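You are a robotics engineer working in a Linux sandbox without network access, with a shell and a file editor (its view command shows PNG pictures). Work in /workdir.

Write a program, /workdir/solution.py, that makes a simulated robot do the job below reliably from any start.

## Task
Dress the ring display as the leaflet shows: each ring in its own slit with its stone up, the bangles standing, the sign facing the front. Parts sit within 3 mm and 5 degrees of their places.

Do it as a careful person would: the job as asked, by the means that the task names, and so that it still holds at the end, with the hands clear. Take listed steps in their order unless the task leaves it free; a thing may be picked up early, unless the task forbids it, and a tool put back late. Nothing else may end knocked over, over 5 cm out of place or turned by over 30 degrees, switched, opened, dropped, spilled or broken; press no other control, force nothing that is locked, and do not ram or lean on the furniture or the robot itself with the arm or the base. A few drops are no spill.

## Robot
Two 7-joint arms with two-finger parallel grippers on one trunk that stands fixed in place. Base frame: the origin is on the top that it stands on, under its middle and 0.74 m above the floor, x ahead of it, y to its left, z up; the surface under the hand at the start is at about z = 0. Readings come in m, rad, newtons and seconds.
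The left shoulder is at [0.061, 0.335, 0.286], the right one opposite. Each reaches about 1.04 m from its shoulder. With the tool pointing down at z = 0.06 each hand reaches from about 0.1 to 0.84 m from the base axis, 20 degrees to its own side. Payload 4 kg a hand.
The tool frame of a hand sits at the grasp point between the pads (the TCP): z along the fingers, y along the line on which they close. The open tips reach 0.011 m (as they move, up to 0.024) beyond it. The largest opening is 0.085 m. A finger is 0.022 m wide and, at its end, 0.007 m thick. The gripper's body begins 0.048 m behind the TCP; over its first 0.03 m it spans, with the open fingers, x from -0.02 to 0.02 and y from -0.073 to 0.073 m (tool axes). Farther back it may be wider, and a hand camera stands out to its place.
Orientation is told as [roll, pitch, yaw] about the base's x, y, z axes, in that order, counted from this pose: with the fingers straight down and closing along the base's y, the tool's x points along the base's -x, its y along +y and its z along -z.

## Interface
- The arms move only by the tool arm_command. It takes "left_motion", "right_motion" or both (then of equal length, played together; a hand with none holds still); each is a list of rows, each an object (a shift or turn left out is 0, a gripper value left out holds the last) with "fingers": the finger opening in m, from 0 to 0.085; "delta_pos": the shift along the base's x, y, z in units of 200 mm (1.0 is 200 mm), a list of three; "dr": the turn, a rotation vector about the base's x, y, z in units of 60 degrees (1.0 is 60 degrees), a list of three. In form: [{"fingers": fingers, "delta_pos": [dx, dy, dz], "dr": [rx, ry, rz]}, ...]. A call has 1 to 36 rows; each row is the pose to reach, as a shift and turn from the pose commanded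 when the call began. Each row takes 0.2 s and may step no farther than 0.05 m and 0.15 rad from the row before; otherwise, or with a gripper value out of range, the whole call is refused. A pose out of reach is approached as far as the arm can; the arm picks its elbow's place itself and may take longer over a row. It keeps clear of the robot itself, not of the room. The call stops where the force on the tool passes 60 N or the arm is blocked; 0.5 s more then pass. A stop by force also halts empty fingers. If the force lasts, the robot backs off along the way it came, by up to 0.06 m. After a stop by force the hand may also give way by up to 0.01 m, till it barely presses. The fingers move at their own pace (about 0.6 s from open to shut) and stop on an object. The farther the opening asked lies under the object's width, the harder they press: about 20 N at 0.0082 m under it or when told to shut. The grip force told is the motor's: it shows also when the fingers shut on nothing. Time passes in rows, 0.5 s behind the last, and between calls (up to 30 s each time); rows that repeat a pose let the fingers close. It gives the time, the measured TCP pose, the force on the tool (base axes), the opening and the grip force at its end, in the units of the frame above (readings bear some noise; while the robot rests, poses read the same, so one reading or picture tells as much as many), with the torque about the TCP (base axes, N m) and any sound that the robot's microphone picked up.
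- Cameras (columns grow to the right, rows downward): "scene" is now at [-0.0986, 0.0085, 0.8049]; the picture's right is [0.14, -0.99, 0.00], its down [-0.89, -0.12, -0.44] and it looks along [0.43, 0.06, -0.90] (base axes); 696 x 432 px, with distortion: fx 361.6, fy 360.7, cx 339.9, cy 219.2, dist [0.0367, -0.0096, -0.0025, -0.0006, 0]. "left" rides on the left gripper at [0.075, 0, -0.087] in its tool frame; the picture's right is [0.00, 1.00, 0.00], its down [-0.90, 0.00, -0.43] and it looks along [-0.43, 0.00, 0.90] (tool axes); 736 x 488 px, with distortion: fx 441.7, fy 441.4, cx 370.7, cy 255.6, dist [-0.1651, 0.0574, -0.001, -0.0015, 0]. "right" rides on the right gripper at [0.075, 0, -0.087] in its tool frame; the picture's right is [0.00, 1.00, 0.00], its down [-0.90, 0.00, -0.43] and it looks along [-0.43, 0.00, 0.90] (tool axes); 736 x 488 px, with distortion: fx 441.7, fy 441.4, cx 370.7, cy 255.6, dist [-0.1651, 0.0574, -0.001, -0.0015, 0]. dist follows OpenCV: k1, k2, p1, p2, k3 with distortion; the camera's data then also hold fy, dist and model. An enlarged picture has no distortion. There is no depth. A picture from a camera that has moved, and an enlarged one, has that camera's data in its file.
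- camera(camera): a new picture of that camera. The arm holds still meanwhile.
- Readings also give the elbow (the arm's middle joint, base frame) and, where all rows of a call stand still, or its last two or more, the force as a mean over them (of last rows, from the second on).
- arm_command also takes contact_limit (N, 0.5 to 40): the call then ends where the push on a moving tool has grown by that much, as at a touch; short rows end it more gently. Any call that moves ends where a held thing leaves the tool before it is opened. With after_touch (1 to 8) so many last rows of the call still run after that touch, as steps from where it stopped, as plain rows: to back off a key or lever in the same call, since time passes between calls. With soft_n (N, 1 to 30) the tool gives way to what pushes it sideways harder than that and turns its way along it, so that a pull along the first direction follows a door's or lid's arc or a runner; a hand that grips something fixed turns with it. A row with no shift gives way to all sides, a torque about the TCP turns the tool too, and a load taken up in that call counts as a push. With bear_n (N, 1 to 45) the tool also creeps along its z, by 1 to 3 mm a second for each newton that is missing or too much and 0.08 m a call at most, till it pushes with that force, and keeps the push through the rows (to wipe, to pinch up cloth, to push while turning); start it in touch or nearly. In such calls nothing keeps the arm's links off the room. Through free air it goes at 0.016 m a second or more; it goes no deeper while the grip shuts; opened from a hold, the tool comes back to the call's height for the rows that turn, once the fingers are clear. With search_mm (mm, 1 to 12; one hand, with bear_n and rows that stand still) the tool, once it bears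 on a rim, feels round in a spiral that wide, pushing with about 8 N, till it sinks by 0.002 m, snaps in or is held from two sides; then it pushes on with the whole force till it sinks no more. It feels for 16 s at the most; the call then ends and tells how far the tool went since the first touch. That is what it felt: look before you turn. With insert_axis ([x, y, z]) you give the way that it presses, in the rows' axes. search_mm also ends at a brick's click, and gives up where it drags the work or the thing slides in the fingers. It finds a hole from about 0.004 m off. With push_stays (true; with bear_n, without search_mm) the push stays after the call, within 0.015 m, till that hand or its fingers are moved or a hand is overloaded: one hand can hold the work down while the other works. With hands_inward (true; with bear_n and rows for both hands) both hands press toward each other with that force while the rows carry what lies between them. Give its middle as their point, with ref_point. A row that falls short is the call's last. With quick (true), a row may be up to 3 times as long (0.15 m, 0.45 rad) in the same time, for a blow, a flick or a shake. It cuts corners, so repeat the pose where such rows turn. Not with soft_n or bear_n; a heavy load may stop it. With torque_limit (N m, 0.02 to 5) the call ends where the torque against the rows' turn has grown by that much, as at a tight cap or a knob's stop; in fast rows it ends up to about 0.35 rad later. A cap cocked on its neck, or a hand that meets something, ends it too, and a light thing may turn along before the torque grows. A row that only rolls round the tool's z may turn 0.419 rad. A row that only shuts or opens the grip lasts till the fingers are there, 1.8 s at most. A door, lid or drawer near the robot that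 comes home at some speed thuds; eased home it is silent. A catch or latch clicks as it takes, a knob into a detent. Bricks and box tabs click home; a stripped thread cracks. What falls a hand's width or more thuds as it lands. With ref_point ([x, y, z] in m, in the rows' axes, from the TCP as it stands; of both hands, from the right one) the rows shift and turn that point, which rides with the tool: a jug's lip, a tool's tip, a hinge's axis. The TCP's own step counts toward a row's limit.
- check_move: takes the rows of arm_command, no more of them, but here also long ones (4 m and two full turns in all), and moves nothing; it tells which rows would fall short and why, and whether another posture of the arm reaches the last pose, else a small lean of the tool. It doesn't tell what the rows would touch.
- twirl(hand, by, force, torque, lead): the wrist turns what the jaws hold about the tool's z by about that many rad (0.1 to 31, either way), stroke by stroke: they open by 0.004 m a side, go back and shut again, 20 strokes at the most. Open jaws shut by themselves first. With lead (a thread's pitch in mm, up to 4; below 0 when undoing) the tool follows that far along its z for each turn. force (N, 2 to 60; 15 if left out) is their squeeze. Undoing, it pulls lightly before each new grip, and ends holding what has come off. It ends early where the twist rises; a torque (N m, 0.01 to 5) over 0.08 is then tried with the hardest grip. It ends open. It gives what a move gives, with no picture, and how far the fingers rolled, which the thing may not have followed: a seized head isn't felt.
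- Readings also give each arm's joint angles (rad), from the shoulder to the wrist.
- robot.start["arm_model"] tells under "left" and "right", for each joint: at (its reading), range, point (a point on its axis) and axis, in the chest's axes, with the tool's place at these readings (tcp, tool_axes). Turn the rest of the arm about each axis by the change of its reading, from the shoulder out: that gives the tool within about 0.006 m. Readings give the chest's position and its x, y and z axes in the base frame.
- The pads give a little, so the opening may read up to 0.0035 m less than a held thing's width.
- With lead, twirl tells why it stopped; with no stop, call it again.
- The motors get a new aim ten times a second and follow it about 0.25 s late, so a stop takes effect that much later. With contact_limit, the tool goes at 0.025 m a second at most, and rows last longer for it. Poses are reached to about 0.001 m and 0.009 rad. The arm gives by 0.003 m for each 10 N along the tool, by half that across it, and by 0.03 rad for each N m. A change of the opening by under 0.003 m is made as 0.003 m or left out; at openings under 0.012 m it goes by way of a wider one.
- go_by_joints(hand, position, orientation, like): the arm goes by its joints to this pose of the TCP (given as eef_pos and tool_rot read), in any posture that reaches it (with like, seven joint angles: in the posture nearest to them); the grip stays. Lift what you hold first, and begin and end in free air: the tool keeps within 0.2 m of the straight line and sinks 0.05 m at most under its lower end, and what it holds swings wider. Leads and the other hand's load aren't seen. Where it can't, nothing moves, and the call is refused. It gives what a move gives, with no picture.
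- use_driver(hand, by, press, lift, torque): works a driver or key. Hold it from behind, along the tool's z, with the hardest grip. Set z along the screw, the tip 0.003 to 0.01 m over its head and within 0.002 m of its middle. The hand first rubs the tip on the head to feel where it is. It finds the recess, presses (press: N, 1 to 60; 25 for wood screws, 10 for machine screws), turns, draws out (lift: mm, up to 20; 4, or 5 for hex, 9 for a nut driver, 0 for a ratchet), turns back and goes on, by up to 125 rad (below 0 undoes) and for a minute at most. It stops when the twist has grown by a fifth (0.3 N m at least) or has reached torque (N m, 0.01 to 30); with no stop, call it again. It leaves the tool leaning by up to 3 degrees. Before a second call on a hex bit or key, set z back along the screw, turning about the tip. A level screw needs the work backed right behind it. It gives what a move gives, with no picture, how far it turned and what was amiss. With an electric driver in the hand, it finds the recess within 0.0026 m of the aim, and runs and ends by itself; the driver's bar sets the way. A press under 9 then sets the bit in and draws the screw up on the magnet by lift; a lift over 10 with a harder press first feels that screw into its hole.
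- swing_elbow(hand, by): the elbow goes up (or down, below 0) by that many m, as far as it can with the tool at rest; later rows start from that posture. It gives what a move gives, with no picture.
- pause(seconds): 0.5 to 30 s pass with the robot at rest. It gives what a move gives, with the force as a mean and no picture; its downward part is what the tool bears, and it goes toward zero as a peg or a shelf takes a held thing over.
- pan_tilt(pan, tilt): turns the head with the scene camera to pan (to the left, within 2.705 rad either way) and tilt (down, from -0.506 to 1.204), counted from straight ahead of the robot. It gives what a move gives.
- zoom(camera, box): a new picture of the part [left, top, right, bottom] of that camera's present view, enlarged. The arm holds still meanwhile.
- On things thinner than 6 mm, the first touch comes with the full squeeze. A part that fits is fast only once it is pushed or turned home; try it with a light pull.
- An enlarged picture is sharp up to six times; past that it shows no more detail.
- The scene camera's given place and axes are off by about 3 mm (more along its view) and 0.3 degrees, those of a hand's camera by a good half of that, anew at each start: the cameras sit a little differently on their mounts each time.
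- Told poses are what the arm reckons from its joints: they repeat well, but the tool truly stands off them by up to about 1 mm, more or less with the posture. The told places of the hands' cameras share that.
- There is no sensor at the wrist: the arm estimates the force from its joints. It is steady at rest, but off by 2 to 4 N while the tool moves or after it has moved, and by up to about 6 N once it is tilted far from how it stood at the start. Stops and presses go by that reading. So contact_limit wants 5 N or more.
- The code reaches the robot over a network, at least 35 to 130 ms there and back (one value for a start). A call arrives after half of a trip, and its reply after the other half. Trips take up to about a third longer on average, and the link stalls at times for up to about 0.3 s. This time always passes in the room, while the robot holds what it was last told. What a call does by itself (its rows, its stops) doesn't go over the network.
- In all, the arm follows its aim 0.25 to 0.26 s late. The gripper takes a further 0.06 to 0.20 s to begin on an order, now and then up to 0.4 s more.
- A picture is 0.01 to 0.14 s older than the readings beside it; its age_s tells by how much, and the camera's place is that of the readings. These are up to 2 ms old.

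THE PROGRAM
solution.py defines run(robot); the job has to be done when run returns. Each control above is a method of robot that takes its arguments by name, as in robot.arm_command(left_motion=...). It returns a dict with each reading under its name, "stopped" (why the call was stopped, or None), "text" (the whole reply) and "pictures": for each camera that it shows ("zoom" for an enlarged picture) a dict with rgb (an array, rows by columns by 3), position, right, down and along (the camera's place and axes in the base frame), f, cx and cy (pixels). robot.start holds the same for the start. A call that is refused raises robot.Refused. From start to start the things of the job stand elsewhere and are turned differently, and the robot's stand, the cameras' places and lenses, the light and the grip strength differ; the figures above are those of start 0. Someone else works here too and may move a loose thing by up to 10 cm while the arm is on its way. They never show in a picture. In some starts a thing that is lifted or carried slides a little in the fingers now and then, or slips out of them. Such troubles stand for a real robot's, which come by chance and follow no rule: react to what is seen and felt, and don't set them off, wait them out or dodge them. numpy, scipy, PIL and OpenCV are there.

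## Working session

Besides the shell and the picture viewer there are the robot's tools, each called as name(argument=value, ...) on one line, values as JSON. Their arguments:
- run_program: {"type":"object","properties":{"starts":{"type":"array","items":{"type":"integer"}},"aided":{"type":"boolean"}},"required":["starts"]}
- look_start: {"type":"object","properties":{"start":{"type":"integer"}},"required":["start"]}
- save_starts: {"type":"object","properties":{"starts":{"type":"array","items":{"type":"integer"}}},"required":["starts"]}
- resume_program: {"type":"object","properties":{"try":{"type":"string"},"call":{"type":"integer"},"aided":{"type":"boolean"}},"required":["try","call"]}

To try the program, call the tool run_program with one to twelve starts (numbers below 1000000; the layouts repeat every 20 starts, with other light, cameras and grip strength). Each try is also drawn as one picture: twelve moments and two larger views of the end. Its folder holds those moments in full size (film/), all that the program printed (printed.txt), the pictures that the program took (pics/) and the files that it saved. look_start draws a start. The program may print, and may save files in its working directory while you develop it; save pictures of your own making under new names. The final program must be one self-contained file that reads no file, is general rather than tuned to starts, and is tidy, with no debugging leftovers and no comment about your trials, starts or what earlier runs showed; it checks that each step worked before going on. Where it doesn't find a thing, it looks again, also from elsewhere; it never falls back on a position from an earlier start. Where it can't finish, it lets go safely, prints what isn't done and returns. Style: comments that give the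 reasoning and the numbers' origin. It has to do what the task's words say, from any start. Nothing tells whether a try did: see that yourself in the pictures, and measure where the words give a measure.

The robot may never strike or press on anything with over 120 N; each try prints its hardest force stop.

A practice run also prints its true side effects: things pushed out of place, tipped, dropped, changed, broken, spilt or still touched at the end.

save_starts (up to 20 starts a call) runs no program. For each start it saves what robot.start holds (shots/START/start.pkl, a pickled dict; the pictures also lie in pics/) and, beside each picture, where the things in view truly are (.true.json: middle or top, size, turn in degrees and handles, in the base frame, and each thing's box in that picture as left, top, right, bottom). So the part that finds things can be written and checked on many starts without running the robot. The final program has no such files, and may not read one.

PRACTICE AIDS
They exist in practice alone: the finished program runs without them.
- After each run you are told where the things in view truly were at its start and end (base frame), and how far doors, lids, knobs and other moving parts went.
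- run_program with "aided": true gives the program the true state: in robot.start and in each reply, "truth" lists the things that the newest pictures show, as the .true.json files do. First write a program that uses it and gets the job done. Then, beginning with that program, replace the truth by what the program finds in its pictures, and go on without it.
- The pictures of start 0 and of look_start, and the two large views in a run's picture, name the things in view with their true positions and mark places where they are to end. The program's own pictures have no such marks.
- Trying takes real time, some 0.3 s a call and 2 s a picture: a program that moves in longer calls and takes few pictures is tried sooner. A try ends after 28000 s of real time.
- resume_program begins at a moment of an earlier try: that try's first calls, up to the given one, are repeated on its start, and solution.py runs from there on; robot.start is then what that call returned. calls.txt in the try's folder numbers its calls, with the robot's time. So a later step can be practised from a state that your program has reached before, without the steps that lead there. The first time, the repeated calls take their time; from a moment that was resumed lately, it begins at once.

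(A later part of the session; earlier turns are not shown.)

```bash
cd /workdir; cat src/20_shapes.py src/40_gripper.py src/80_planner.py
```

```text
# ---------------------------------------------------------------- shapes

class Shape:
    """A thing's edges, for finding it, and its solid boxes, for keeping clear of it.

    An edge point has a place, a direction and, where the edge is the outline of a
    rounded rod, the two half axes of the rod's section and the side that it lies on.
    The tinted points are those whose colour tells the thing from others of its shape.
    """

    def __init__(self, edges, solids, pockets=(), opaque=None, tinted=()):
        self.edges, self.tinted = np.vstack(edges), np.reshape(tinted, (-1, 3))
        self.points, self.tangents, self.axis_a, self.axis_b = np.split(self.edges, 4, axis=1)
        self.pockets = np.reshape(pockets, (-1, 2, 3))
        self.opaque = np.reshape(solids if opaque is None else opaque, (-1, 2, 3))
        # A recess takes a finger, and light. A slot is too narrow for either.
        self.recesses = self.pockets[np.ptp(self.pockets, axis=1)[:, :2].min(1) > 22]
        for recess in self.recesses:
            solids = [slab for solid in solids for slab in carved(solid, recess)]
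        self.solids = np.array(solids)
        self.bounds = np.array([self.solids[:, 0].min(0), self.solids[:, 1].max(0)])
        self.radius = norm(corners(self.bounds), axis=1).max()

    def outline(self, eyes):
        """The edge points as seen from each eye, and the normals of their planes of sight."""
        planes = unit(np.cross(self.tangents, self.points - eyes))
        a, b = (np.sum(planes * axis, -1, keepdims=True) for axis in (self.axis_a, self.axis_b))
        return self.points + (a * self.axis_a + b * self.axis_b) / (np.hypot(a, b) + 1e-9), planes

    def hides(self, points, eyes, own=False):
        """Which points the shape covers from the eyes. What stands in a slot is lost in its shadow."""
        if not len(self.opaque):
            return np.zeros(points.shape[:-1], bool)
        ways = unit(eyes - points)
        free = np.zeros(points.shape[:-1] + (1,))
        hollows = self.pockets if own else self.recesses
        if len(hollows):
            enter, leave = ray_spans(points, ways, hollows + [[-0.2], [0.2]])
            free = np.where((enter <= 0) & (leave > 0), leave, 0).max(-1, keepdims=True)
        enter, leave = ray_spans(points, ways, self.opaque + ([[0.15], [-0.15]] if own else 0))
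        return (leave > np.maximum(enter, free)).any(-1)


def line(a, b, spacing, rod=0):
    """Edge points along a straight edge, or along the left-hand outline of a rod of that radius."""
    a, b = np.array(a, float), np.array(b, float)
    count = max(round(norm(b - a) / spacing), 2)
    along = unit(b - a)
    first = unit(np.cross(along, Z if abs(along[2]) < 0.9 else X))
    points = a + (b - a) * (np.arange(count)[:, None] + 0.5) / count
    return np.hstack([points, np.tile([*along, *rod * first, *rod * np.cross(along, first)], (count, 1))])


def rim(a_box, spacing, level=1):
    """The four edges round a box's top, or with level 0 round its bottom."""
    (x0, y0, _), (x1, y1, _) = a_box
    ring = [(x, y, a_box[level, 2]) for x, y in ((x0, y0), (x1, y0), (x1, y1), (x0, y1), (x0, y0))]
    return np.vstack([line(a, b, spacing) for a, b in zip(ring, ring[1:])])


def box_edges(a_box, spacing):
    uprights = [line((x, y, a_box[0, 2]), (x, y, a_box[1, 2]), spacing)
                for x in a_box[:, 0] for y in a_box[:, 1]]
    # The foot is often lost in its own shadow, so it gets fewer points.
    return np.vstack([rim(a_box, spacing), rim(a_box, 2 * spacing, 0)] + uprights)


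def hoop(centre, normal, radius, count, radial, axial, sides=(1, -1)):
    """Both outlines of a round band whose section has these half widths."""
    first = unit(np.cross(normal, Y))
    angles = np.linspace(0, 2 * np.pi, count, endpoint=False)[:, None]
    out = np.cos(angles) * first + np.sin(angles) * np.cross(normal, first)
    return np.vstack([np.hstack([centre + radius * out, side * np.cross(normal, out), radial * out,
                                 np.tile(axial * normal, (count, 1))]) for side in sides])


def slotted(body, slots, spacing, lined=False, tinted=()):
    """A box with slots in its top. A lined slot has a rolled lip along either side."""
    edges = [box_edges(body, spacing)] + [rim(slot, spacing) for slot in slots]
    for (x0, y0, _), (x1, y1, top) in slots if lined else ():
        edges += [line((x1 - 2, y0 + 2, top - 1.4), (x1 - 2, y1 - 2, top - 1.4), 0.7 * spacing, 1),
                  line((x0 + 2, y1 - 2, top - 1.4), (x0 + 2, y0 + 2, top - 1.4), 0.7 * spacing, 1)]
    return Shape(edges, [body], slots, tinted=tinted)


def joined(*shapes):
    return Shape([shape.edges for shape in shapes], np.vstack([shape.opaque for shape in shapes]),
                 np.vstack([shape.pockets for shape in shapes]))


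def row_of(xs, x, y, z):
    return np.array([box(x, y, z) + (centre, 0, 0) for centre in xs])


# All sizes were measured in close pictures of the things. As a part sits on the deck,
# its x points to the back and its z up.
SLITS = (-31.5, -10.5, 10.5, 31.5)
BANGLE_SLOTS = (-16, 16)
FRAME_HOLLOW = box(46.8, 20.3, (-5.5, 9.1))
FRAME = Shape([box_edges(box(48.9, 22.35, (-9.5, 9.1)), 6), rim(FRAME_HOLLOW, 6), rim(FRAME_HOLLOW, 8, 0)],
              [box(48.9, 22.35, (-9.5, 9.1))], [FRAME_HOLLOW], tinted=grid((-25, 0, 25), (-8, 0, 8), [-5.5]))
PAD = slotted(box(46, 19.5, 9), row_of(SLITS, 5.25, 12.6, (-2, 9)), 6, True, grid((-41, 0, 41), (-14, 0, 14), [9]))
BLOCK = slotted(box(35, 29, 13), row_of(BANGLE_SLOTS, 6.6, 26.1, (-2, 13)), 6, True,
                grid((-29, 0, 29), (-18, 0, 18), [13]))
CARD = box(1.5, 35, 37.5)
SIGN = Shape([line((x, -35, z), (x, 35, z), 4) for x in (-1.5, 1.5) for z in (-37.5, 37.5)]
             + [line((x, y, -37.5), (x, y, 37.5), 4) for x in (-1.5, 1.5) for y in (-35, 35)]
             # The printed border, which stops well short of the foot.
             + [line((-1.5, -31.4, z), (-1.5, 31.4, z), 4) for z in (-25, 33.9)]
             + [line((-1.5, y, -25), (-1.5, y, 33.9), 4) for y in (-31.4, 31.4)]
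             # Seen edge on, only the short edges tell where it is.
             + [line((-1, y, z), (1, y, z), 0.4) for y in (-35, 35) for z in (-37.5, 37.5)], [CARD],
             tinted=grid([-1.5], (-28, 0, 28), (-31, -12, 29)))
# Five rows of points across the first of the sign's two words.
WORD = grid([-1.5], np.linspace(-15, 15, 21), range(13, 23, 2))
BANGLE = Shape([hoop(0, X, 29.7, 70, 1, 3)] + [line(-1.5 * end, 1.5 * end, 0.4, 30.7) for end in (X, -X)],
               [box(3, 30.7, 13), box(3, 23, 23), box(3, 13, 30.7)],
               opaque=(), tinted=hoop(0, X, 30, 24, 0, 0, (1,))[:, :3])
BAND = hoop(0, X, 9.4, 32, 0.85, 1.3)
BAND_BOXES = [box(1.6, 10.3, 5), box(1.6, 8, 8), box(1.6, 5, 10.3)]
RING = Shape([BAND, hoop(13.2 * Z, Z, 5, 30, 0.8, 0.9, (-1,)), hoop(13.9 * Z, Z, 4.65, 22, 0, 0, (1,))],
             BAND_BOXES + [box(5.7, 5.7, (11, 16.6))],
             opaque=[box(3.7, 1.5, (11.5, 13.6)), box(1.5, 3.7, (11.5, 13.6)), box(2.8, 2.8, (11.5, 13.6))],
             tinted=np.vstack([hoop(15.8 * Z, Z, 1.4, 5, 0, 0, (1,)), hoop(14.8 * Z, Z, 3.3, 10, 0, 0, (1,))])[:, :3])
PEARL_RING = Shape([BAND] + [hoop(13.9 * Z, normal, 0, 16, 4.8, 4.8, (1,)) for normal in (X, Z)],
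                   BAND_BOXES + [box(4.8, 4.8, (9.1, 18.7))], opaque=[box(2.5, 2.5, (11.4, 16.4))],
                   tinted=hoop(15 * Z, Z, 1.8, 7, 0, 0, (1,))[:, :3])

# The stand is a felt board with the deck and the holders on it. The deck is loose, so nothing may
# push it aside. The origin is the middle of its top.
DECK_TOP, FELT = 24.1, -15.6
FRAME_RECESSES = [box(50, 23.5, (-5, 0)) + (-14, y, 0) for y in (83, 16)]
BLOCK_RECESS = box(36, 30, (-5, 0)) + (-14, -68, 0)
RECESSES = FRAME_RECESSES + [BLOCK_RECESS]
SOCKET = np.array([52, -68, 0])
DECK = joined(Shape([box_edges(box(75, 125, (FELT, 0)), 12)]
                    + [rim(recess, 8, level) for recess in RECESSES for level in (0, 1)],
                    [box(75, 125, (FELT, 0))], RECESSES),
              slotted(box(8, 42, (0, 11)) + SOCKET, [box(2.05, 35.85, (1, 11)) + SOCKET], 7))
BOARD = box((-100, 140), 350, (-DECK_TOP, FELT))
RING_HOLDERS, HOLDER_SLITS = np.array([(-35, -185, 0), (-35, -250, 0)]), (-42, -14, 14, 42)
BANGLE_HOLDER, HOLDER_SLOTS = np.array([82, -205, 0]), (-19, 19)
SIGN_HOLDER = np.array([115, 40, 0])
STAND = joined(DECK,
               Shape([rim(BOARD - Z, 20), rim(box((-94, 134), 344, (FELT, FELT)), 20)], [BOARD]),
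               *[slotted(box(56, 18, (FELT, 0)) + holder, row_of(HOLDER_SLITS, 5.5, 12.7, (-11, 0)) + holder, 14)
                 for holder in RING_HOLDERS],
               slotted(box(38, 30, (FELT, 2)) + BANGLE_HOLDER,
                       row_of(HOLDER_SLOTS, 5.75, 26.1, (-12, 2)) + BANGLE_HOLDER, 14),
               slotted(box(8, 42, (FELT, -5.5)) + SIGN_HOLDER, [box(2.05, 35.85, (-15, -5.5)) + SIGN_HOLDER], 14))

# Two more things to keep clear of: the leaflet, known by the grid of its panels, and a basket.
LEAFLET = Shape([line((0, -202, z), (0, 202, z), 12) for z in (7.6, 95, 183, 271)]
                + [line((0, y, 0), (0, y, 271), 12) for y in (-210, -202, 0, 202, 210)]
                + [line((0, -210, 0), (0, 210, 0), 12)], [box((0, 60), 212, (0, 303))], opaque=())
BASKET = Shape([line((-110, y, z), (110, y, z), 10) for y, z in ((117, 84), (113, 0), (-117, 84), (-113, 0))]
               + [line((x, -90, z), (x, 90, z), 10) for x, z in ((142, 84), (137, 0), (-142, 84), (-137, 0))],
               [box(146, 121, (0, 95))], opaque=[box(132, 108, (0, 80))])


# ---------------------------------------------------------------- gripper

OPEN = 85
DOWN = pose(turn=np.pi * Y)     # fingers down, closing along y, the camera toward the robot

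# Tool frame: the body, its flange, the cable plug, the two cameras and the wrist.
HAND_BOXES = np.array([box(20, 42, (-95, -48)), box(36, 36, (-355, -95)), box((-60, -35), 16, (-125, -80)),
                       box((55, 98), 19, (-117, -78)), box((35, 78), 47, (-165, -130))])


def tip(gap):
    """How far the fingertips reach beyond the TCP: they swing on links 57.5 long."""
    return np.sqrt(57.5 ** 2 - (gap / 2 - 5.7) ** 2) - 33


def mirrored(boxes):
    return np.array(list(boxes) + [np.sort(a_box * (1, -1, 1), axis=0) for a_box in boxes])


def finger_boxes(gap):
    """Both fingers: the pad, its backing, and the links, which widen toward the body."""
    y, z = gap / 2, tip(gap)
    return mirrored([box(11, (y, y + 7.4), (z - 38, z)),
                     box(8, (y + 7, y + 13.5), (z - 42, z - 6)),
                     box(14, (y, y + 22), (z - 50, z - 34)),
                     box(15, (y, y + 33), (z - 62, z - 42)),
                     box(17, (y, y + 45 - gap / 6), (z - 75, z - 54)),
                     box(20, (12, 66 + gap / 12), (-85, -48 - gap / 20))])


def hand_boxes(gap):
    return np.vstack([finger_boxes(gap), HAND_BOXES])


def finger_hulls(gap):
    """Points whose convex hulls cover the fingers. The pads' tips are rounded, radius 4.5."""
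    boxes = finger_boxes(gap)
    pads = boxes[:, 1, 2] == tip(gap)
    return [corners(a_box) for a_box in boxes[~pads]] + [
        np.vstack([corners(pad + [(inset, 0, 0), (-inset, 0, -back)]) for inset, back in ((0, 4), (1.2, 1.2), (4, 0))])
        for pad in boxes[pads]]


def finger_outline(gap):
    """The edges of the pads that stand against the background in the hand's own camera."""
    inner, outer, end, edges = gap / 2 - 0.15, gap / 2 + 6.5, tip(gap), []
    for side in (1, -1):
        # The tip's corner is rounded.
        right, left = sorted((side * (inner + 1.3), side * (outer - 1)))
        edges += [line((6.5, right, end - 4.5), (6.5, left, end - 4.5), 0.5, 4.5),
                  line((11, side * outer, end - 12), (11, side * outer, end - 4), 2),
                  line((-10.6, side * inner, end - 30), (-10.6, side * inner, end - 5), 2),
                  line((-7, side * inner, end), (7, side * inner, end), 1.5)]
    return Shape(edges, finger_boxes(gap), opaque=())


# ---------------------------------------------------------------- choosing grips

DETOUR = 14     # the cost of having to take a part twice; a plain grip and put cost about 3


@dataclass
class Plan:
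    """How an arm takes a part and where it brings it: to a place, or to the other hand's grip."""
    arm: Arm
    grip: Grip
    goal: np.ndarray        # the part's pose there
    cost: float
    place: Place = None
    next_grip: Grip = None


def hand_room(tools, gap, obstacles):
    """The room round a hand at these poses. It is taken 2 mm back, since it may well end
    near the ground, but not near a wall."""
    return clearance(placed_boxes(tools @ pose(-2 * Z), hand_boxes(gap)), obstacles, 5)


def opening(tool, width, obstacles):
    """As wide an opening round a part as its neighbours allow."""
    gaps = [min(width + 2 * spare, OPEN) for spare in (6, 5, 4, 3, 2)]
    rooms = [hand_room(tool[None], gap, obstacles)[0] for gap in gaps]
    return next(gap for gap, room in zip(gaps, rooms) if room > min(2.5, rooms[-1] - 0.4))


class Planner:
    def __init__(self, table, arms):
        self.table, self.arms = table, arms

    def rate(self, part, poses, grips, steepest=45 * DEG):
        """The cost of each arm's holding the part at each pose by each grip; inf where it cannot."""
        tools = (poses[:, None] @ np.array([grip.tool for grip in grips])).reshape(-1, 4, 4)
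        widths = np.tile([grip.width for grip in grips], len(poses))
        lean = angle_between(tools[:, :3, 2], -Z)
        costs = np.full((len(self.arms), len(tools)), np.inf)
        upright = lean < steepest
        if upright.any():
            costs[:, upright] = [arm.effort(tools[upright]) + (lean[upright] / (15 * DEG)) ** 2 for arm in self.arms]
        obstacles, possible = self.table.obstacles(part), np.isfinite(costs).any(0)
        for width in set(widths[possible]):
            which = possible & (widths == width)
            room = hand_room(tools[which], width + 4, obstacles)
            costs[:, which] += np.where(room > 1 - part.daring, 1.5 * (5 - room), np.inf)
        return costs.reshape(len(self.arms), len(poses), len(grips))

    def plan(self, part):
        """The best way on for a part: to its place, else to the other hand, else to a refuge, else None."""
        holding = [arm.load is part for arm in self.arms]
        if any(holding):
            arm = self.arms[holding.index(True)]
            grips, taking = [Grip(inv(arm.hold), arm.gap)], np.where(holding, 0, np.inf)[:, None]
        else:
            grips = [self.table.suited(part, grip) for grip in part.kind.grips]
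            # An arm that is at work goes on, unless the other does clearly better.
            taking = (self.rate(part, part.pose[None], grips)[:, 0] + [grip.cost for grip in grips]
                      + [[2 * arm.parked] for arm in self.arms])
            best = np.argsort(taking.min(0))[:min(np.isfinite(taking).any(0).sum(), 80)]
            grips, taking = [grips[index] for index in best], taking[:, best]
        if not grips:
            return None
        plans = [self.direct(part, grips, taking, [part.place])] if self.table.ready(part) else []
        if plans and plans[0] and plans[0].cost < DETOUR:
            return plans[0]
        if plans:
            plans.append(self.handover(part, grips, taking))
        plans.append(self.direct(part, grips, taking, self.refuges(part)))
        return min(filter(None, plans), key=lambda plan: plan.cost, default=None)

    def direct(self, part, grips, taking, places):
        if not places:
            return None
        turns = part.kind.turns
        goals = np.vstack([nudged(place.pose, place.drop * Z) @ turns for place in places])
        costs = self.rate(part, goals, grips) + taking[:, None]
        costs += np.repeat([place.cost for place in places], len(turns))[:, None]
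        # A bangle keeps the side up that it came with, if that is easy.
        costs += np.minimum(angle_between(goals[:, :3, 2], Z) / (4 * DEG), 3)[:, None]
        if np.isinf(costs).all():
            return None
        arm, goal, grip = np.unravel_index(costs.argmin(), costs.shape)
        return Plan(self.arms[arm], grips[grip], goals[goal], costs.min(), places[goal // len(turns)])

    def handover(self, part, grips, taking):
        seconds = [grip for grip in part.kind.grips if not grip.flat and grip.cost < 8]
        goals = nudged(part.place.pose, part.place.drop * Z) @ part.kind.turns
        putting = self.rate(part, goals, seconds).min(1) + [grip.cost for grip in seconds]
        ways = [np.array([grip.tool[:3, 2] for grip in some]) for some in (grips, seconds)]
        # The hands meet in a V of about a right angle.
        spread = (angle_between(ways[0][:, None], ways[1]) - np.pi / 2) / (30 * DEG)
        costs = taking[:, :, None] + putting[::-1, None] + np.where(abs(spread) < 1, 2 * spread ** 2, np.inf)
        for rank in np.argsort(costs, axis=None)[:min(np.isfinite(costs).sum(), 300)]:
            giver, first, second = np.unravel_index(rank, costs.shape)
            meeting = self.meeting(part, giver, grips[first], seconds[second])
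            if meeting is not None:
                return Plan(self.arms[giver], grips[first], meeting, costs.flat[rank] + DETOUR, None, seconds[second])
        return None

    def meeting(self, part, giver, first, second):
        """A pose in the air at which one hand can take the part from the other, or None.
        The hands form a V, each leaning toward its own side."""
        ways = first.tool[:3, 2], second.tool[:3, 2]
        hands = [placed_boxes(grip.tool, hand_boxes(grip.width + 9)) for grip in (first, second)]
        if clearance(hands[0][None], hands[1], 5)[0] < 2.5:
            return None
        up, left = -unit(ways[0] + ways[1]), unit(ways[1] - ways[0]) * np.sign(self.arms[giver].shoulder[1])
        level = np.eye(4)
        level[:3, :3] = [np.cross(left, up), left, up]
        poses = np.array([pose((x, y, z), turn * DEG * Z) @ level for x in (260, 310, 360) for y in (-70, 0, 70)
                          for z in (90, 120, 160, 200) for turn in (-25, 0, 25)])
        costs = self.rate(part, poses, [first, second], 65 * DEG)
        costs = costs[giver, :, 0] + costs[1 - giver, :, 1] + poses[:, 2, 3] / 40
        # Both hands need room to come and go.
        obstacles = self.table.obstacles(part)
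        for grip in (first, second):
            costs[clearance(placed_boxes(poses @ grip.tool, hand_boxes(OPEN)), obstacles, 20) < 15] = np.inf
        return poses[costs.argmin()] if np.isfinite(costs).any() else None

    def open_spots(self, part):
        """The points on the felt that have most room round them."""
        spots = apply(self.table.stand.pose, grid(range(-50, 101, 25), range(-300, 301, 25), [FELT]))
        room = clearance(placed_boxes(pose(spots + 3 * Z), box(1, 1, 1)[None]), self.table.clutter(part), 110)
        room -= 0.03 * norm(spots[:, :2] - HUB, axis=1)
        return spots[np.argsort(-room)[:3]]

    def refuges(self, part):
        """Where a part can wait: in a free slot of its holder, or lying in the open on the felt."""
        stand = self.table.stand
        slots = [replace(seat, cost=DETOUR) for seat in self.table.seats(part)
                 if seat.host is stand and part.kind.homes and seat is not part.place]
        spots = [inv(stand.pose) @ pose(spot) @ rest for spot in self.open_spots(part) for rest in part.kind.rests]
        return slots + [Place(stand, spot, cost=2 * DETOUR) for spot in spots
                        if self.table.vacant(part, stand.pose @ spot)]
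```

```bash
cd /workdir; cat src/50_arm.py src/10_geometry.py; cat dev/hook.py
```

```text
# ---------------------------------------------------------------- arms

# From the robot's arm model: the two long links, and the wrist's place in the tool frame.
UPPER_ARM, FOREARM, WRIST = 420.8, 314.3, np.array([0, 0, -309.5])
# The elbow's limits keep the wrist between 245 and 735 from the shoulder.
NEAREST, FARTHEST = 255, 718
WRIST_BEND = 2.04
HUB = (330, 0)      # well within the reach of both arms
# The left tool's place and the joint angles, with the elbow straight up; the right arm mirrors
# them. Parked, an arm is out of the way of the other one and of the scene camera.
READY = (380, 220, 280), (0.33, 0.1, 0, 1.83, 0, 1.21, -0.33)
PARKED = (240, 430, 480), (-0.51, -0.22, 0, 1.49, 0, 1.87, 0.51)


class Arm:
    def __init__(self, robot, side):
        self.robot, self.side = robot, side
        self.shoulder = np.array([60., 330 if side == "left" else -330, 286])
        self.bias = np.zeros(3)     # brings this arm's readings into agreement with the stand's pose
        self.parked = False
        self.white = None           # the deck's colour in this hand's camera, once that is calibrated
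        self.load = self.hold = None    # the part in the fingers, and its pose in the tool frame
        self.shut_at = 0            # the opening at which they took it
        self.failed = []            # tool poses that did not work out
        self.read(robot.start)
        self.aim = self.pose        # the commanded pose, from which rows are counted
        self.mount = inv(self.pose) @ told_camera(robot.start["pictures"][side])

    def read(self, reply):
        turn = Rotation.from_euler("xyz", reply[self.side + "_tool_rot"]).as_rotvec()
        self.pose = pose(np.array(reply[self.side + "_eef_pos"]) * 1000 + self.bias, turn) @ DOWN
        self.gap = reply[self.side + "_finger_gap"] * 1000
        self.force = np.array(reply[self.side + "_wrist_force"])
        self.elbow = np.array(reply[self.side + "_elbow"]) * 1000
        self.twist = np.pi - np.sign(self.shoulder[1]) * reply[self.side + "_joint angles"][6]
        if self.load:
            self.load.pose = self.pose @ self.hold

    def shift(self, by):
        """Take the tool to stand elsewhere than its readings say."""
        self.bias, self.pose, self.aim = self.bias + by, nudged(self.pose, by), nudged(self.aim, by)

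    def body(self, tools):
        """The boxes of the hand and its load at each of the tool poses."""
        parts = [placed_boxes(tools @ self.hold, self.load.shape.solids)] if self.load else []
        return np.concatenate([placed_boxes(tools, hand_boxes(self.gap))] + parts, axis=-3)

    def rows(self, poses):
        rows, last = [], np.zeros(3)
        for shift, turn in zip((poses - self.aim)[:, :3, 3], rotvec(poses @ inv(self.aim))):
            # A turn has to count on past half a circle, not jump to the other sense.
            last = min(turn, turn - 2 * np.pi * unit(turn), key=lambda option: norm(option - last))
            rows.append({"delta_pos": (shift / 200).tolist(), "dr": (last / (60 * DEG)).tolist()})
        return rows

    def call(self, control, **arguments):
        reply = control(**arguments)
        self.read(reply)
        return reply["stopped"]

    def command(self, rows, **options):
        return self.call(self.robot.arm_command, **{self.side + "_motion": rows}, **options)

    def station(self, which):
        (x, y, z), _ = which
        return pose((x, y * np.sign(self.shoulder[1]), z), np.pi * Z) @ DOWN

    def go_by_joints(self, station):
        """On the way to its parking place the upper arm passes the vertical, where a straight
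        path may flip the shoulder over. A way by the joints cannot."""
        goal = self.station(station)
        stopped = self.call(self.robot.go_by_joints, hand=self.side, position=(goal[:3, 3] / 1000).tolist(),
                            orientation=[0, 0, np.pi], like=list(station[1]))
        self.aim, self.parked = self.pose, station is PARKED and not stopped
        if stopped:
            raise Trouble(f"the {self.side} arm stopped short: {stopped}")

    def journey(self, poses):
        """Follow a long way. Left to itself, the elbow wanders sideways, and there is a wall."""
        for leg in np.array_split(poses, len(poses) // 15 + 1):
            sideways = unit(np.cross(apply(self.pose, WRIST[None])[0] - self.shoulder, Z))
            if abs((self.elbow - self.shoulder) @ sideways) > 70:
                with suppress(Trouble):
                    self.read(self.robot.swing_elbow(hand=self.side, by=0.3))
            self.follow(leg)

    def follow(self, poses, touch=None):
        """Pass through the poses. Returns whether a touch of that many N ended it early."""
        options = {"contact_limit": touch} if touch else {}
        while len(poses):
            leg, poses = poses[:36], poses[36:]
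            stopped = self.command(self.rows(leg), **options)
            if stopped and "left the tool" in stopped and not self.load:
                # The robot tells of a slip that the shut fingers have shown already.
                self.aim = self.pose
                return self.follow(np.vstack([between(self.aim, leg[0]), leg[1:], poses]), touch)
            touched = bool(stopped) and "as much as was asked" in stopped
            distance, angle = apart(leg[-1], self.pose)
            lost = touched or stopped or distance > (4 if touch else 2.5) or angle > 2 * DEG
            if touched:
                # The commanded pose stays on the line, as far along as the tool got.
                way = between(self.aim, leg[-1], 0.1)
                self.aim = way[apart(way, self.pose)[0].argmin()]
            elif lost:
                self.aim = self.pose
            else:
                # The tool scatters about the commanded pose, so a reading corrects that only in part.
                share, end = 0 if touch else 0.25, leg[-1]
                self.aim = nudged(end, share * (self.pose - end)[:3, 3], share * rotvec(self.pose @ inv(end)))
            empty = self.gap < max(self.shut_at / 2, self.shut_at - 8)
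            if self.load and (empty or stopped and "left the tool" in stopped):
                part, self.load = self.load, None
                part.lose()
                raise Trouble(f"the {part.name} slipped out of the fingers")
            if touched:
                return True
            if lost:
                self.failed.append(leg[-1])
                raise Trouble(f"the {self.side} arm stopped short: {stopped or 'out of reach'}")
        return False

    def go(self, goal, step=45, touch=None):
        return self.follow(between(self.aim, goal, step), touch)

    def trim(self, goal, touch):
        """At long reach the arm stops short by more than its usual scatter; make up for that."""
        if apart(goal, self.pose)[0] > 0.8:
            self.aim = nudged(self.aim, (self.pose - self.aim)[:3, 3])
            self.go(goal, 2, touch)

    def fingers(self, *gaps):
        if self.command([{"fingers": float(np.clip(gap, 0, OPEN)) / 1000} for gap in gaps]):
            self.aim = self.pose    # After a stop the arm may have backed off.

    def picture(self):
        # The arm creeps on by some tenths of a mm after a move.
        self.read(self.robot.pause(seconds=0.5))
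        return self.robot.camera(camera=self.side)["pictures"][self.side]

    def view(self, picture, fingers=False):
        view = View.of(picture, self.pose @ self.mount)
        view.white = self.white
        if not fingers:
            for hull in finger_hulls(self.gap):
                view.blank(apply(self.pose, hull), 1)
        return view

    def look(self):
        return self.view(self.picture())

    def calibrate(self, picture):
        """Correct the camera's place on the tool by where the open fingers show. That puts
        its error near zero just where it matters, between the fingertips."""
        found = fit(finger_outline(self.gap), [self.view(picture, True)], self.pose, 2.5, 0.01 * DEG, tries=60)
        if found.quality > 0.55:
            self.mount = inv(found.pose) @ self.pose @ self.mount
        return found.quality > 0.55

    def posture(self, tools):
        """For tool poses, with the elbow up: the room left to the reach's limits in mm, and
        the last joint's angle, which cannot pass through 0."""
        out = tools[:, :3, :3] @ WRIST + tools[:, :3, 3] - self.shoulder
        span = norm(out, axis=1, keepdims=True)
        ahead = (span ** 2 + UPPER_ARM ** 2 - FOREARM ** 2) / (2 * span)
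        up = unit(Z - unit(out) * unit(out)[:, 2:])
        elbow = ahead * unit(out) + np.sqrt(np.maximum(UPPER_ARM ** 2 - ahead ** 2, 0)) * up
        hinge = np.cross(out - elbow, tools[:, :3, 2])
        bend = angle_between(out - elbow, tools[:, :3, 2])
        room = np.min([span[:, 0] - NEAREST, FARTHEST - span[:, 0], 200 * (WRIST_BEND - bend)], 0)
        twist = np.arctan2(-np.sum(hinge * tools[:, :3, 0], 1), np.sum(hinge * tools[:, :3, 1], 1))
        return room, twist % (2 * np.pi)

    def effort(self, tools):
        """What speaks against tool poses: nearness to the arm's limits, and earlier failures.
        The arm moves its elbow as it likes, which shifts the last joint by up to 0.35 rad."""
        room, twist = self.posture(tools)
        ease = np.minimum(room, 100 * (np.pi - abs(twist - np.pi) - 0.35))
        cost = np.where(ease > 0, np.maximum(50 - ease, 0) / 8 + 0.3 * abs(twist - np.pi), np.inf)
        for failure in self.failed:
            distance, angle = apart(failure, tools)
            cost += 5 * np.exp(-(distance / 50) ** 2 - (angle / (25 * DEG)) ** 2)
        return cost

    def pulled_into_reach(self, tools):
        """A path's poses, shifted level so that the wrist is neither too near nor too far."""
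        out = tools[:, :3, :3] @ WRIST + tools[:, :3, 3] - self.shoulder
        radius, span = norm(out[:, :2], axis=1), norm(out, axis=1)
        near, far = (np.sqrt(np.maximum(limit ** 2 - out[:, 2] ** 2, 0))
                     for limit in (min(NEAREST, *span[[0, -1]]), max(FARTHEST, *span[[0, -1]])))
        # Close over the shoulder the first joint would have to whip round.
        wanted = np.clip(radius, np.maximum(near, min(215, *radius[[0, -1]])), far)
        return nudged(tools, out * (1, 1, 0) * (wanted / radius - 1)[:, None])

    def path(self, stops, goal):
        """Poses through the stops (x, y, z and the share of the turn made by then), turning
        to the goal the way round that the last joint allows."""
        leans = [swing(-Z, end[:3, 2]) for end in (self.aim, goal)]
        yaws = [rotvec(pose(turn=-lean) @ end @ DOWN)[2] for lean, end in zip(leans, (self.aim, goal))]

        def poses_for(yaw):
            angle = abs(yaw) + norm(leans[1] - leans[0])
            legs = [np.linspace(a, b, int(max(norm(b[:3] - a[:3]) / 14, angle * (b - a)[3] / 0.06)) + 1, False)
                    for a, b in zip(stops, stops[1:])]
            places, share = np.split(np.vstack(legs + [stops[-1]]), [3], axis=1)
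            return self.pulled_into_reach(pose(places, leans[0] + share * (leans[1] - leans[0]))
                                          @ pose(turn=Z * (yaws[0] + share * yaw)) @ DOWN)

        short = (yaws[1] - yaws[0] + np.pi) % (2 * np.pi) - np.pi
        twist = np.unwrap(self.posture(poses_for(short))[1])
        twist += 2 * np.pi * round((self.twist - twist[0]) / (2 * np.pi))
        return poses_for(short - 2 * np.pi * np.floor(twist[-1] / (2 * np.pi)))[1:]

    def route(self, goal, obstacles):
        """The lowest way to the goal that keeps the hand and its load clear of the obstacles:
        straight, else over them, else by way of the hub, where there is room to turn."""
        ends = np.array([self.aim, goal])
        clear_ends = clearance(self.body(ends), obstacles, 13)
        if clear_ends[1] < -3:      # more than the boxes round the hand and the things have to spare
            return None
        start, end = ends[:, :3, 3]
        for lift, detour in sorted(itertools.product((0, 15, 30, 50, 75, 110, 160, 230), (False, True)),
                                   key=lambda way: way[0] + 70 * way[1]):
            first, last = np.maximum((start[2], end[2]), min(start[2], end[2]) + lift)
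            middle = [(*HUB, first, 0), (*HUB, last, 1)] if detour else []
            poses = self.path(np.array([(*start, 0), (*start[:2], first, 0), *middle,
                                        (*end[:2], last, 1), (*end, 1)]), goal)
            # The hand may start and end close to things, but must gain room as it leaves them.
            from_ends = norm(poses[:, None, :2, 3] - ends[:, :2, 3], axis=2)
            wanted = np.minimum((clear_ends - 1 + 0.1 * from_ends).min(1), 12)
            if (clearance(self.body(poses), obstacles, 13) >= wanted).all():
                poses = thinned(self.aim, poses)
                if self.reaches(poses):
                    return poses
        return None

    def reaches(self, poses):
        """Whether the robot itself expects to get through the poses."""
        picked = poses[np.linspace(0, len(poses) - 1, min(len(poses), 36)).round().astype(int)]
        reply = self.robot.check_move(**{self.side + "_motion": self.rows(picked)})
        return "fall short" not in reply["text"]


def thinned(start, poses):
    """As few of the poses as the limits of a row allow. The arm cuts corners, so these come twice."""
    kept, skipped = [start], []
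    for one, following in zip(poses, poses[1:]):
        skipped.append(one[:3, 3])
        distance, angle = apart(kept[-1], following)
        heading = unit((following - kept[-1])[:3, 3])
        aside = norm(np.cross(np.array(skipped) - kept[-1][:3, 3], heading), axis=1).max()
        if distance > 45 or angle > 0.13 or aside > 2:
            corner = angle_between((one - kept[-1])[:3, 3], (following - one)[:3, 3]) > 45 * DEG
            kept.extend(list(between(kept[-1], one)) + [one] * int(corner))
            skipped = []
    return np.array(kept[1:] + list(between(kept[-1], poses[-1])))


# ---------------------------------------------------------------- geometry

def pose(shift=(0, 0, 0), turn=(0, 0, 0)):
    """A pose from a shift and a rotation vector; both may be stacks."""
    shift, turn = np.broadcast_arrays(np.array(shift, float), np.array(turn, float))
    matrix = np.zeros(shift.shape[:-1] + (4, 4))
    matrix[..., :3, :3] = Rotation.from_rotvec(turn.copy()).as_matrix()
    matrix[..., :3, 3] = shift
    matrix[..., 3, 3] = 1
    return matrix


def apply(matrix, points):
    """Points (n x 3) moved by one pose or by each of a stack."""
    return points @ np.swapaxes(matrix[..., :3, :3], -1, -2) + matrix[..., None, :3, 3]


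def rotvec(matrix):
    return Rotation.from_matrix(matrix[..., :3, :3]).as_rotvec()


def nudged(matrix, shift=(0, 0, 0), turn=(0, 0, 0)):
    """The pose shifted, and turned about its own origin, in the base's axes."""
    result = pose(shift, turn) @ matrix
    result[..., :3, 3] = matrix[..., :3, 3] + shift
    return result


def apart(a, b):
    """Distance and angle between two poses."""
    return norm(a[..., :3, 3] - b[..., :3, 3], axis=-1), norm(rotvec(inv(a) @ b), axis=-1)


def unit(vector):
    return vector / (norm(vector, axis=-1, keepdims=True) + 1e-12)


def angle_between(a, b):
    return np.arctan2(norm(np.cross(a, b), axis=-1), np.sum(a * b, -1))


def swing(a, b):
    """The shortest turn that takes direction a to direction b."""
    return unit(np.cross(a, b)) * angle_between(a, b)


def box(x, y, z):
    """A box from its three spans; a single number is a half span about zero."""
    return np.array([span if np.ndim(span) else (-span, span) for span in (x, y, z)], float).T


def grid(xs, ys, zs):
    return np.array(list(itertools.product(xs, ys, zs)), float)


def corners(a_box):
    return grid(*a_box.T)


def carved(solid, hollow):
    """The slabs that are left of a box round a hollow."""
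    if (np.minimum(solid[1], hollow[1]) <= np.maximum(solid[0], hollow[0])).any():
        return [solid]
    slabs, core = [], solid.copy()
    for axis, side in itertools.product((2, 1, 0), (0, 1)):
        slab = core.copy()
        slab[1 - side, axis] = hollow[side, axis]
        if slab[1, axis] > slab[0, axis]:
            slabs.append(slab)
            core[side, axis] = hollow[side, axis]
    return slabs


def ray_spans(starts, ways, boxes):
    """How far along each ray it enters and leaves each box."""
    scale = 1 / np.where(abs(ways) < 1e-9, 1e-9, ways)[..., None, :]
    low, high = ((boxes[:, side] - starts[..., None, :]) * scale for side in (0, 1))
    return np.minimum(low, high).max(-1), np.maximum(low, high).min(-1)


def placed_boxes(poses, boxes):
    """Boxes that ride on poses, as rows: middle, three axes, half sizes."""
    middles = apply(poses, boxes.mean(1))
    axes = np.swapaxes(poses[..., None, :3, :3], -1, -2)
    rows = np.zeros(middles.shape[:-1] + (5, 3))
    rows[..., 0, :], rows[..., 1:4, :], rows[..., 4, :] = middles, axes, (boxes[:, 1] - boxes[:, 0]) / 2
    return rows


def separation(a, b):
    """The gap between pairs of placed boxes along their best separating axis."""
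    crossed = np.cross(a[:, 1:4, None], b[:, None, 1:4]).reshape(-1, 9, 3)
    axes = unit(np.concatenate([a[:, 1:4], b[:, 1:4], crossed], 1))
    gaps = abs(axes @ (a[:, 0] - b[:, 0])[..., None])
    for rows in (a, b):
        gaps = gaps - abs(axes @ np.swapaxes(rows[:, 1:4], 1, 2)) @ rows[:, 4, :, None]
    return np.where(norm(axes, axis=2) > 0.5, gaps[..., 0], -np.inf).max(1)


def clearance(moving, fixed, ample=30):
    """The least gap, up to `ample`, between each set of moving boxes and the fixed ones."""
    def extent(rows):
        return np.einsum("...ij,...i->...j", abs(rows[..., 1:4, :]), rows[..., 4, :])

    if len(moving) > 100:       # the pairs take much memory
        return np.concatenate([clearance(some, fixed, ample) for some in np.array_split(moving, len(moving) // 50)])
    rough = abs(moving[:, :, None, 0] - fixed[:, 0]) - extent(moving)[:, :, None] - extent(fixed)
    which, one, other = np.nonzero(rough.max(-1) < ample)
    least = np.full(len(moving), float(ample))
    np.minimum.at(least, which, separation(moving[which, one], fixed[other]))
    return least


def between(a, b, step=45, turn=0.13):
    """Poses on the straight way from a to b, without a, in steps no longer than given."""
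    distance, angle = apart(a, b)
    count = int(max(distance / step, angle / turn)) + 1
    share = np.arange(1, count + 1)[:, None] / count
    return nudged(a, share * (b - a)[:3, 3], share * rotvec(b @ inv(a)))




# ---- development only
import pickle as _pk, time as _tm, traceback as _tb
_EV = []
class _Rec:
    def __init__(s, robot): s._r = robot; s.start = robot.start; s.Refused = robot.Refused; s.t = 0; s.n = 0; s.truth = None; s.f = open('log.pkls', 'wb'); s.add(('start', {}, robot.start))
    def add(s, x): _pk.dump(x, s.f); s.n += 1
    def __getattr__(s, name):
        def call(**kw):
            try: r = getattr(s._r, name)(**kw)
            except s.Refused as e:
                s.add((name, kw, 'REFUSED ' + str(e))); _note('REFUSED', name, e); raise
            if name == 'camera': s.truth = r.get('truth')
            if name == 'arm_command': s.last = r
            q = dict(r); s.t = r.get('time', s.t)
            q['pictures'] = {k: dict(p, rgb=cv2.imencode('.png', p['rgb'])[1]) for k, p in (r.get('pictures') or {}).items() if name in ('camera', 'zoom')}
            s.add((name, kw, q))
            if name == 'swing_elbow': _note('  swing', r['text'][:0], r[kw['hand'] + '_elbow'])
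            if name == 'check_move' and 'fall short' in r['text']: _note('  check:', r['text'][:260].replace('\n', ' '))
            return r
        return call
def _sh(T): return 'None' if T is None else '(%.1f %.1f %.1f|%.1f %.1f %.1f)' % (*T[:3, 3], *Rotation.from_matrix(T[:3, :3]).as_euler('xyz', True))
def _note(*a): _EV.append('%4d %6.1f ' % (_REC.n - 1 + _BASE, _REC.t) + ' '.join(map(str, a))); open('events.txt', 'a').write(_EV[-1] + '\n')
def _wrap(cls, name, after=None, before=None):
    f = getattr(cls, name)
    def g(self, *a, **k):
        b = before(self, *a, **k) if before else None
        if isinstance(b, str): _note(b)
        try: r = f(self, *a, **k)
        except Trouble as e:
            if not hasattr(e, 'told'): e.told = 1; _note('TROUBLE', e)
            raise
        if after:
            try: m = after(self, r, b, *a, **k)
            except Exception as e: m = 'HOOK ' + name + ' ' + repr(e)
            if m: _note(m)
        return r
    setattr(cls, name, g)
_fit = fit; _FITS = []
def fit(shape, views, guesses, *a, **k):
    r = _fit(shape, views, guesses, *a, **k); _FITS.append(r); return r
_q = lambda i=-1: 'q%.2f c%.2f s%.2f' % (_FITS[i].quality, _FITS[i].coverage, _FITS[i].score)
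def _rel(part):
    if part.pose is None or part.place.host.pose is None: return ''
    d = inv(part.alike(part.place.pose)) @ part.pose
    return 'off ' + _sh(d) if norm(d[:3, 3]) < 30 else ''
def _tr(p):
    tr = _REC.truth
    if not tr or p.pose is None: return ''
    tr = tr['things'] if isinstance(tr, dict) else tr
    key = {'frame': 'frame', 'pad': 'ring pad', 'block': 'block', 'sign': 'sign'}.get(p.name, p.name.split()[0] + ' ')
    c = apply(p.pose, p.shape.bounds.mean(0)[None])[0]
    b = min([x for x in tr if key in x['name']] or [None], key=lambda x: x and norm(np.array(x['centre']) * 1000 - c))
    return 'T %s tilt %s' % ((np.array(b['centre']) * 1000).round().astype(int), b['tilt']) if b else 'T unseen'
_J = []
_wrap(Job, 'run', before=lambda s: _J.append(s))
_wrap(Planner, 'plan', after=lambda s, pl, b, p: 'NO PLAN ' + p.name if not pl else '%s %s %s %s w%.0f c%.1f C%.0f tool %s -> %s %s' % ('PUT' if pl.arm.load else 'TAKE', p.name, _sh(p.pose), pl.arm.side, pl.grip.width, pl.grip.cost, pl.cost, _sh(p.pose @ pl.grip.tool @ DOWN), _sh(pl.goal @ pl.grip.tool @ DOWN), ('HANDOVER ' + _sh(pl.goal @ pl.next_grip.tool @ DOWN) if pl.next_grip else '' if pl.place is p.place else 'REFUGE')))
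_wrap(Job, 'anchor', after=lambda s, r, b, arm, *a: '  anchor %s %s %s bias %s' % (arm.side, r, _q(), arm.bias.round(1)))
def _mine(p, n=3):
    k = [f for f in _FITS[-n:] if f.pose is p.pose]
    F = _FITS[-n:] if n else []
    if len(F) > 3: F = [F[0], max(F[1:], key=lambda f: f.score + 9 * (norm(f.pose[:3, 3] - p.pose[:3, 3]) < 1e-6))]
    return ' / '.join(('*' if norm(f.pose[:3, 3] - p.pose[:3, 3]) < 1e-6 else '') + 'q%.2f c%.2f s%.2f' % (f.quality, f.coverage, f.score) for f in F)
_wrap(Job, "see", before=lambda s, *a, **k: len(_FITS), after=lambda s, r, b, arm, p, vs, *a, **k: '  see %s %s %s m%.2f %s%s %s' % (p.name, _sh(p.pose), _mine(p, len(_FITS) - b), max(p.match(v, p.pose) for v in vs), 'DONE ' * int(p.done), _rel(p), _tr(p)))
_wrap(Job, 'see_host', before=lambda s, arm, h, v: h.pose, after=lambda s, r, b, arm, h, v: '  host d %s %s' % (_sh(inv(b) @ h.pose), _q()) if h is not s.table.stand else None)
_wrap(Job, 'see_load', before=lambda s, arm, v: (arm.hold, len(_FITS)), after=lambda s, r, b, arm, v: '  load d %s %s %s' % (_sh(inv(b[0]) @ arm.hold), _mine(arm.load, len(_FITS) - b[1]), _rel(arm.load)) + _tr(arm.load))
_wrap(Job, 'grasp', before=lambda s, arm, p, g, t: t, after=lambda s, r, b, arm, p, g, t: '  grasp gap %.1f F%.0f err %s' % (arm.gap, _REC.last[arm.side + '_finger_force'], _sh(inv(b) @ arm.pose)))
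_wrap(Job, 'set_down', before=lambda s, a: 'SET DOWN'); _wrap(Job, 'search_from', after=lambda s, r, b, x, y: 'SEARCHED %.0f %.0f lost %s' % (x, y, [p.name for p in s.table.parts if p.pose is None]))
_wrap(Job, 'release', before=lambda s, arm: '  release %s F %s' % (_rel(arm.load), arm.force))
_wrap(Arm, 'go_by_joints'); _wrap(Job, 'travel'); _wrap(Job, 'park'); _wrap(Job, 'put'); _wrap(Job, 'step')
_wrap(Arm, 'follow', after=lambda s, r, b, *a, **k: '  touch F %s %s' % (s.force, _rel(s.load) if s.load else '') if r else None)
_wrap(Arm, 'calibrate', after=lambda s, r, b, p: '  calibrate %s %s %s' % (s.side, _q(), s.mount[:3, 3].round(2)))
_wrap(Table, 'survey', before=lambda s: [p.pose for p in s.parts], after=lambda s, r, b: 'SURVEY ' + _sh(s.stand.pose) + ' ' + '; '.join('%s %s' % (p.name, _sh(p.pose)) for p, o in zip(s.parts, b) if p.pose is None or p.pose is not o))
_wrap(Part, 'lose', before=lambda s: '  lose %s %s' % (s.name, ' / '.join('q%.2f c%.2f v%.2f' % (f.quality, f.coverage, f.evenness) for f in _FITS[-2:])))
_AF = 'bias mount parked hold failed aim shut_at white'.split()
_STATES = {}
def _save(J):
    import copy
    T = J.table
    _STATES[_REC.n - 1 + _BASE] = copy.deepcopy(dict(table={k: v for k, v in vars(T).items() if k in ()}, things=[{k: v for k, v in vars(t).items() if k in 'pose done last missed tries daring'.split()} for t in [T.stand, T.leaflet, T.basket] + T.parts],
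        arms=[dict({k: v for k, v in vars(a).items() if k in _AF}, load=T.parts.index(a.load) if a.load else None) for a in J.arms]))
def _restore(J, st):
    T = J.table; vars(T).update(st['table'])
    for t, d in zip([T.stand, T.leaflet, T.basket] + T.parts, st['things']): vars(t).update(d)
    for a, d in zip(J.arms, st['arms']):
        vars(a).update(d); a.load = None if d['load'] is None else T.parts[d['load']]; a.read(_REC.start)
_wrap(Job, 'step', before=lambda s, p: _save(s))
_RESUME, _BASE = globals().get('_RESUME'), globals().get('_BASE', 0)
if _RESUME and _RESUME != "none":
    import base64 as _b64
    Job.insist = (lambda f: lambda s, a, *r: True if (a.__name__ == 'calibrate' or not getattr(s, 'began', 0) and not setattr(s, 'began', 1)) else f(s, a, *r))(Job.insist)
    _wrap(Job, '__init__', after=lambda s, r, b, rb: _restore(s, _pk.loads(_b64.b64decode(_RESUME))))
_pr = print
def print(*a):
    if not str(a[0]).startswith('Setback'): _pr(*a)
    elif _tb.format_exc().rstrip().split('\n')[-1].find('Trouble') < 0: _pr(*a); _note(_tb.format_exc())
def _limit(s, p):
    if _REC.t > globals().get('_TMAX', 1300): raise SystemError('time')
_wrap(Job, 'step', before=_limit)
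_run = globals().get('experiment', run)
def run(robot):
    global _REC
    np.set_printoptions(precision=1, suppress=True, linewidth=200)
    _REC = _Rec(robot); t = _tm.time(); open('events.txt', 'w')
    if _RESUME:
        _REC.start = dict(robot.pause(seconds=0.5), pictures={k: robot.camera(camera=k)['pictures'][k] for k in ('left', 'right')}); _REC.f = open('log.pkls', 'wb'); _REC.n = 0; _REC.add(('start', {}, _REC.start)); globals()['_BASE'] += 3
    try: _run(_REC)
    except Exception as e: _note(_tb.format_exc()); print('CRASH', repr(e))
    finally:
        _note('END real %.0f cpu %.0f' % (_tm.time() - t, _tm.process_time()))
        _REC.f.close(); _pk.dump((_BASE, _STATES), open('states.pkl', 'wb'))
```

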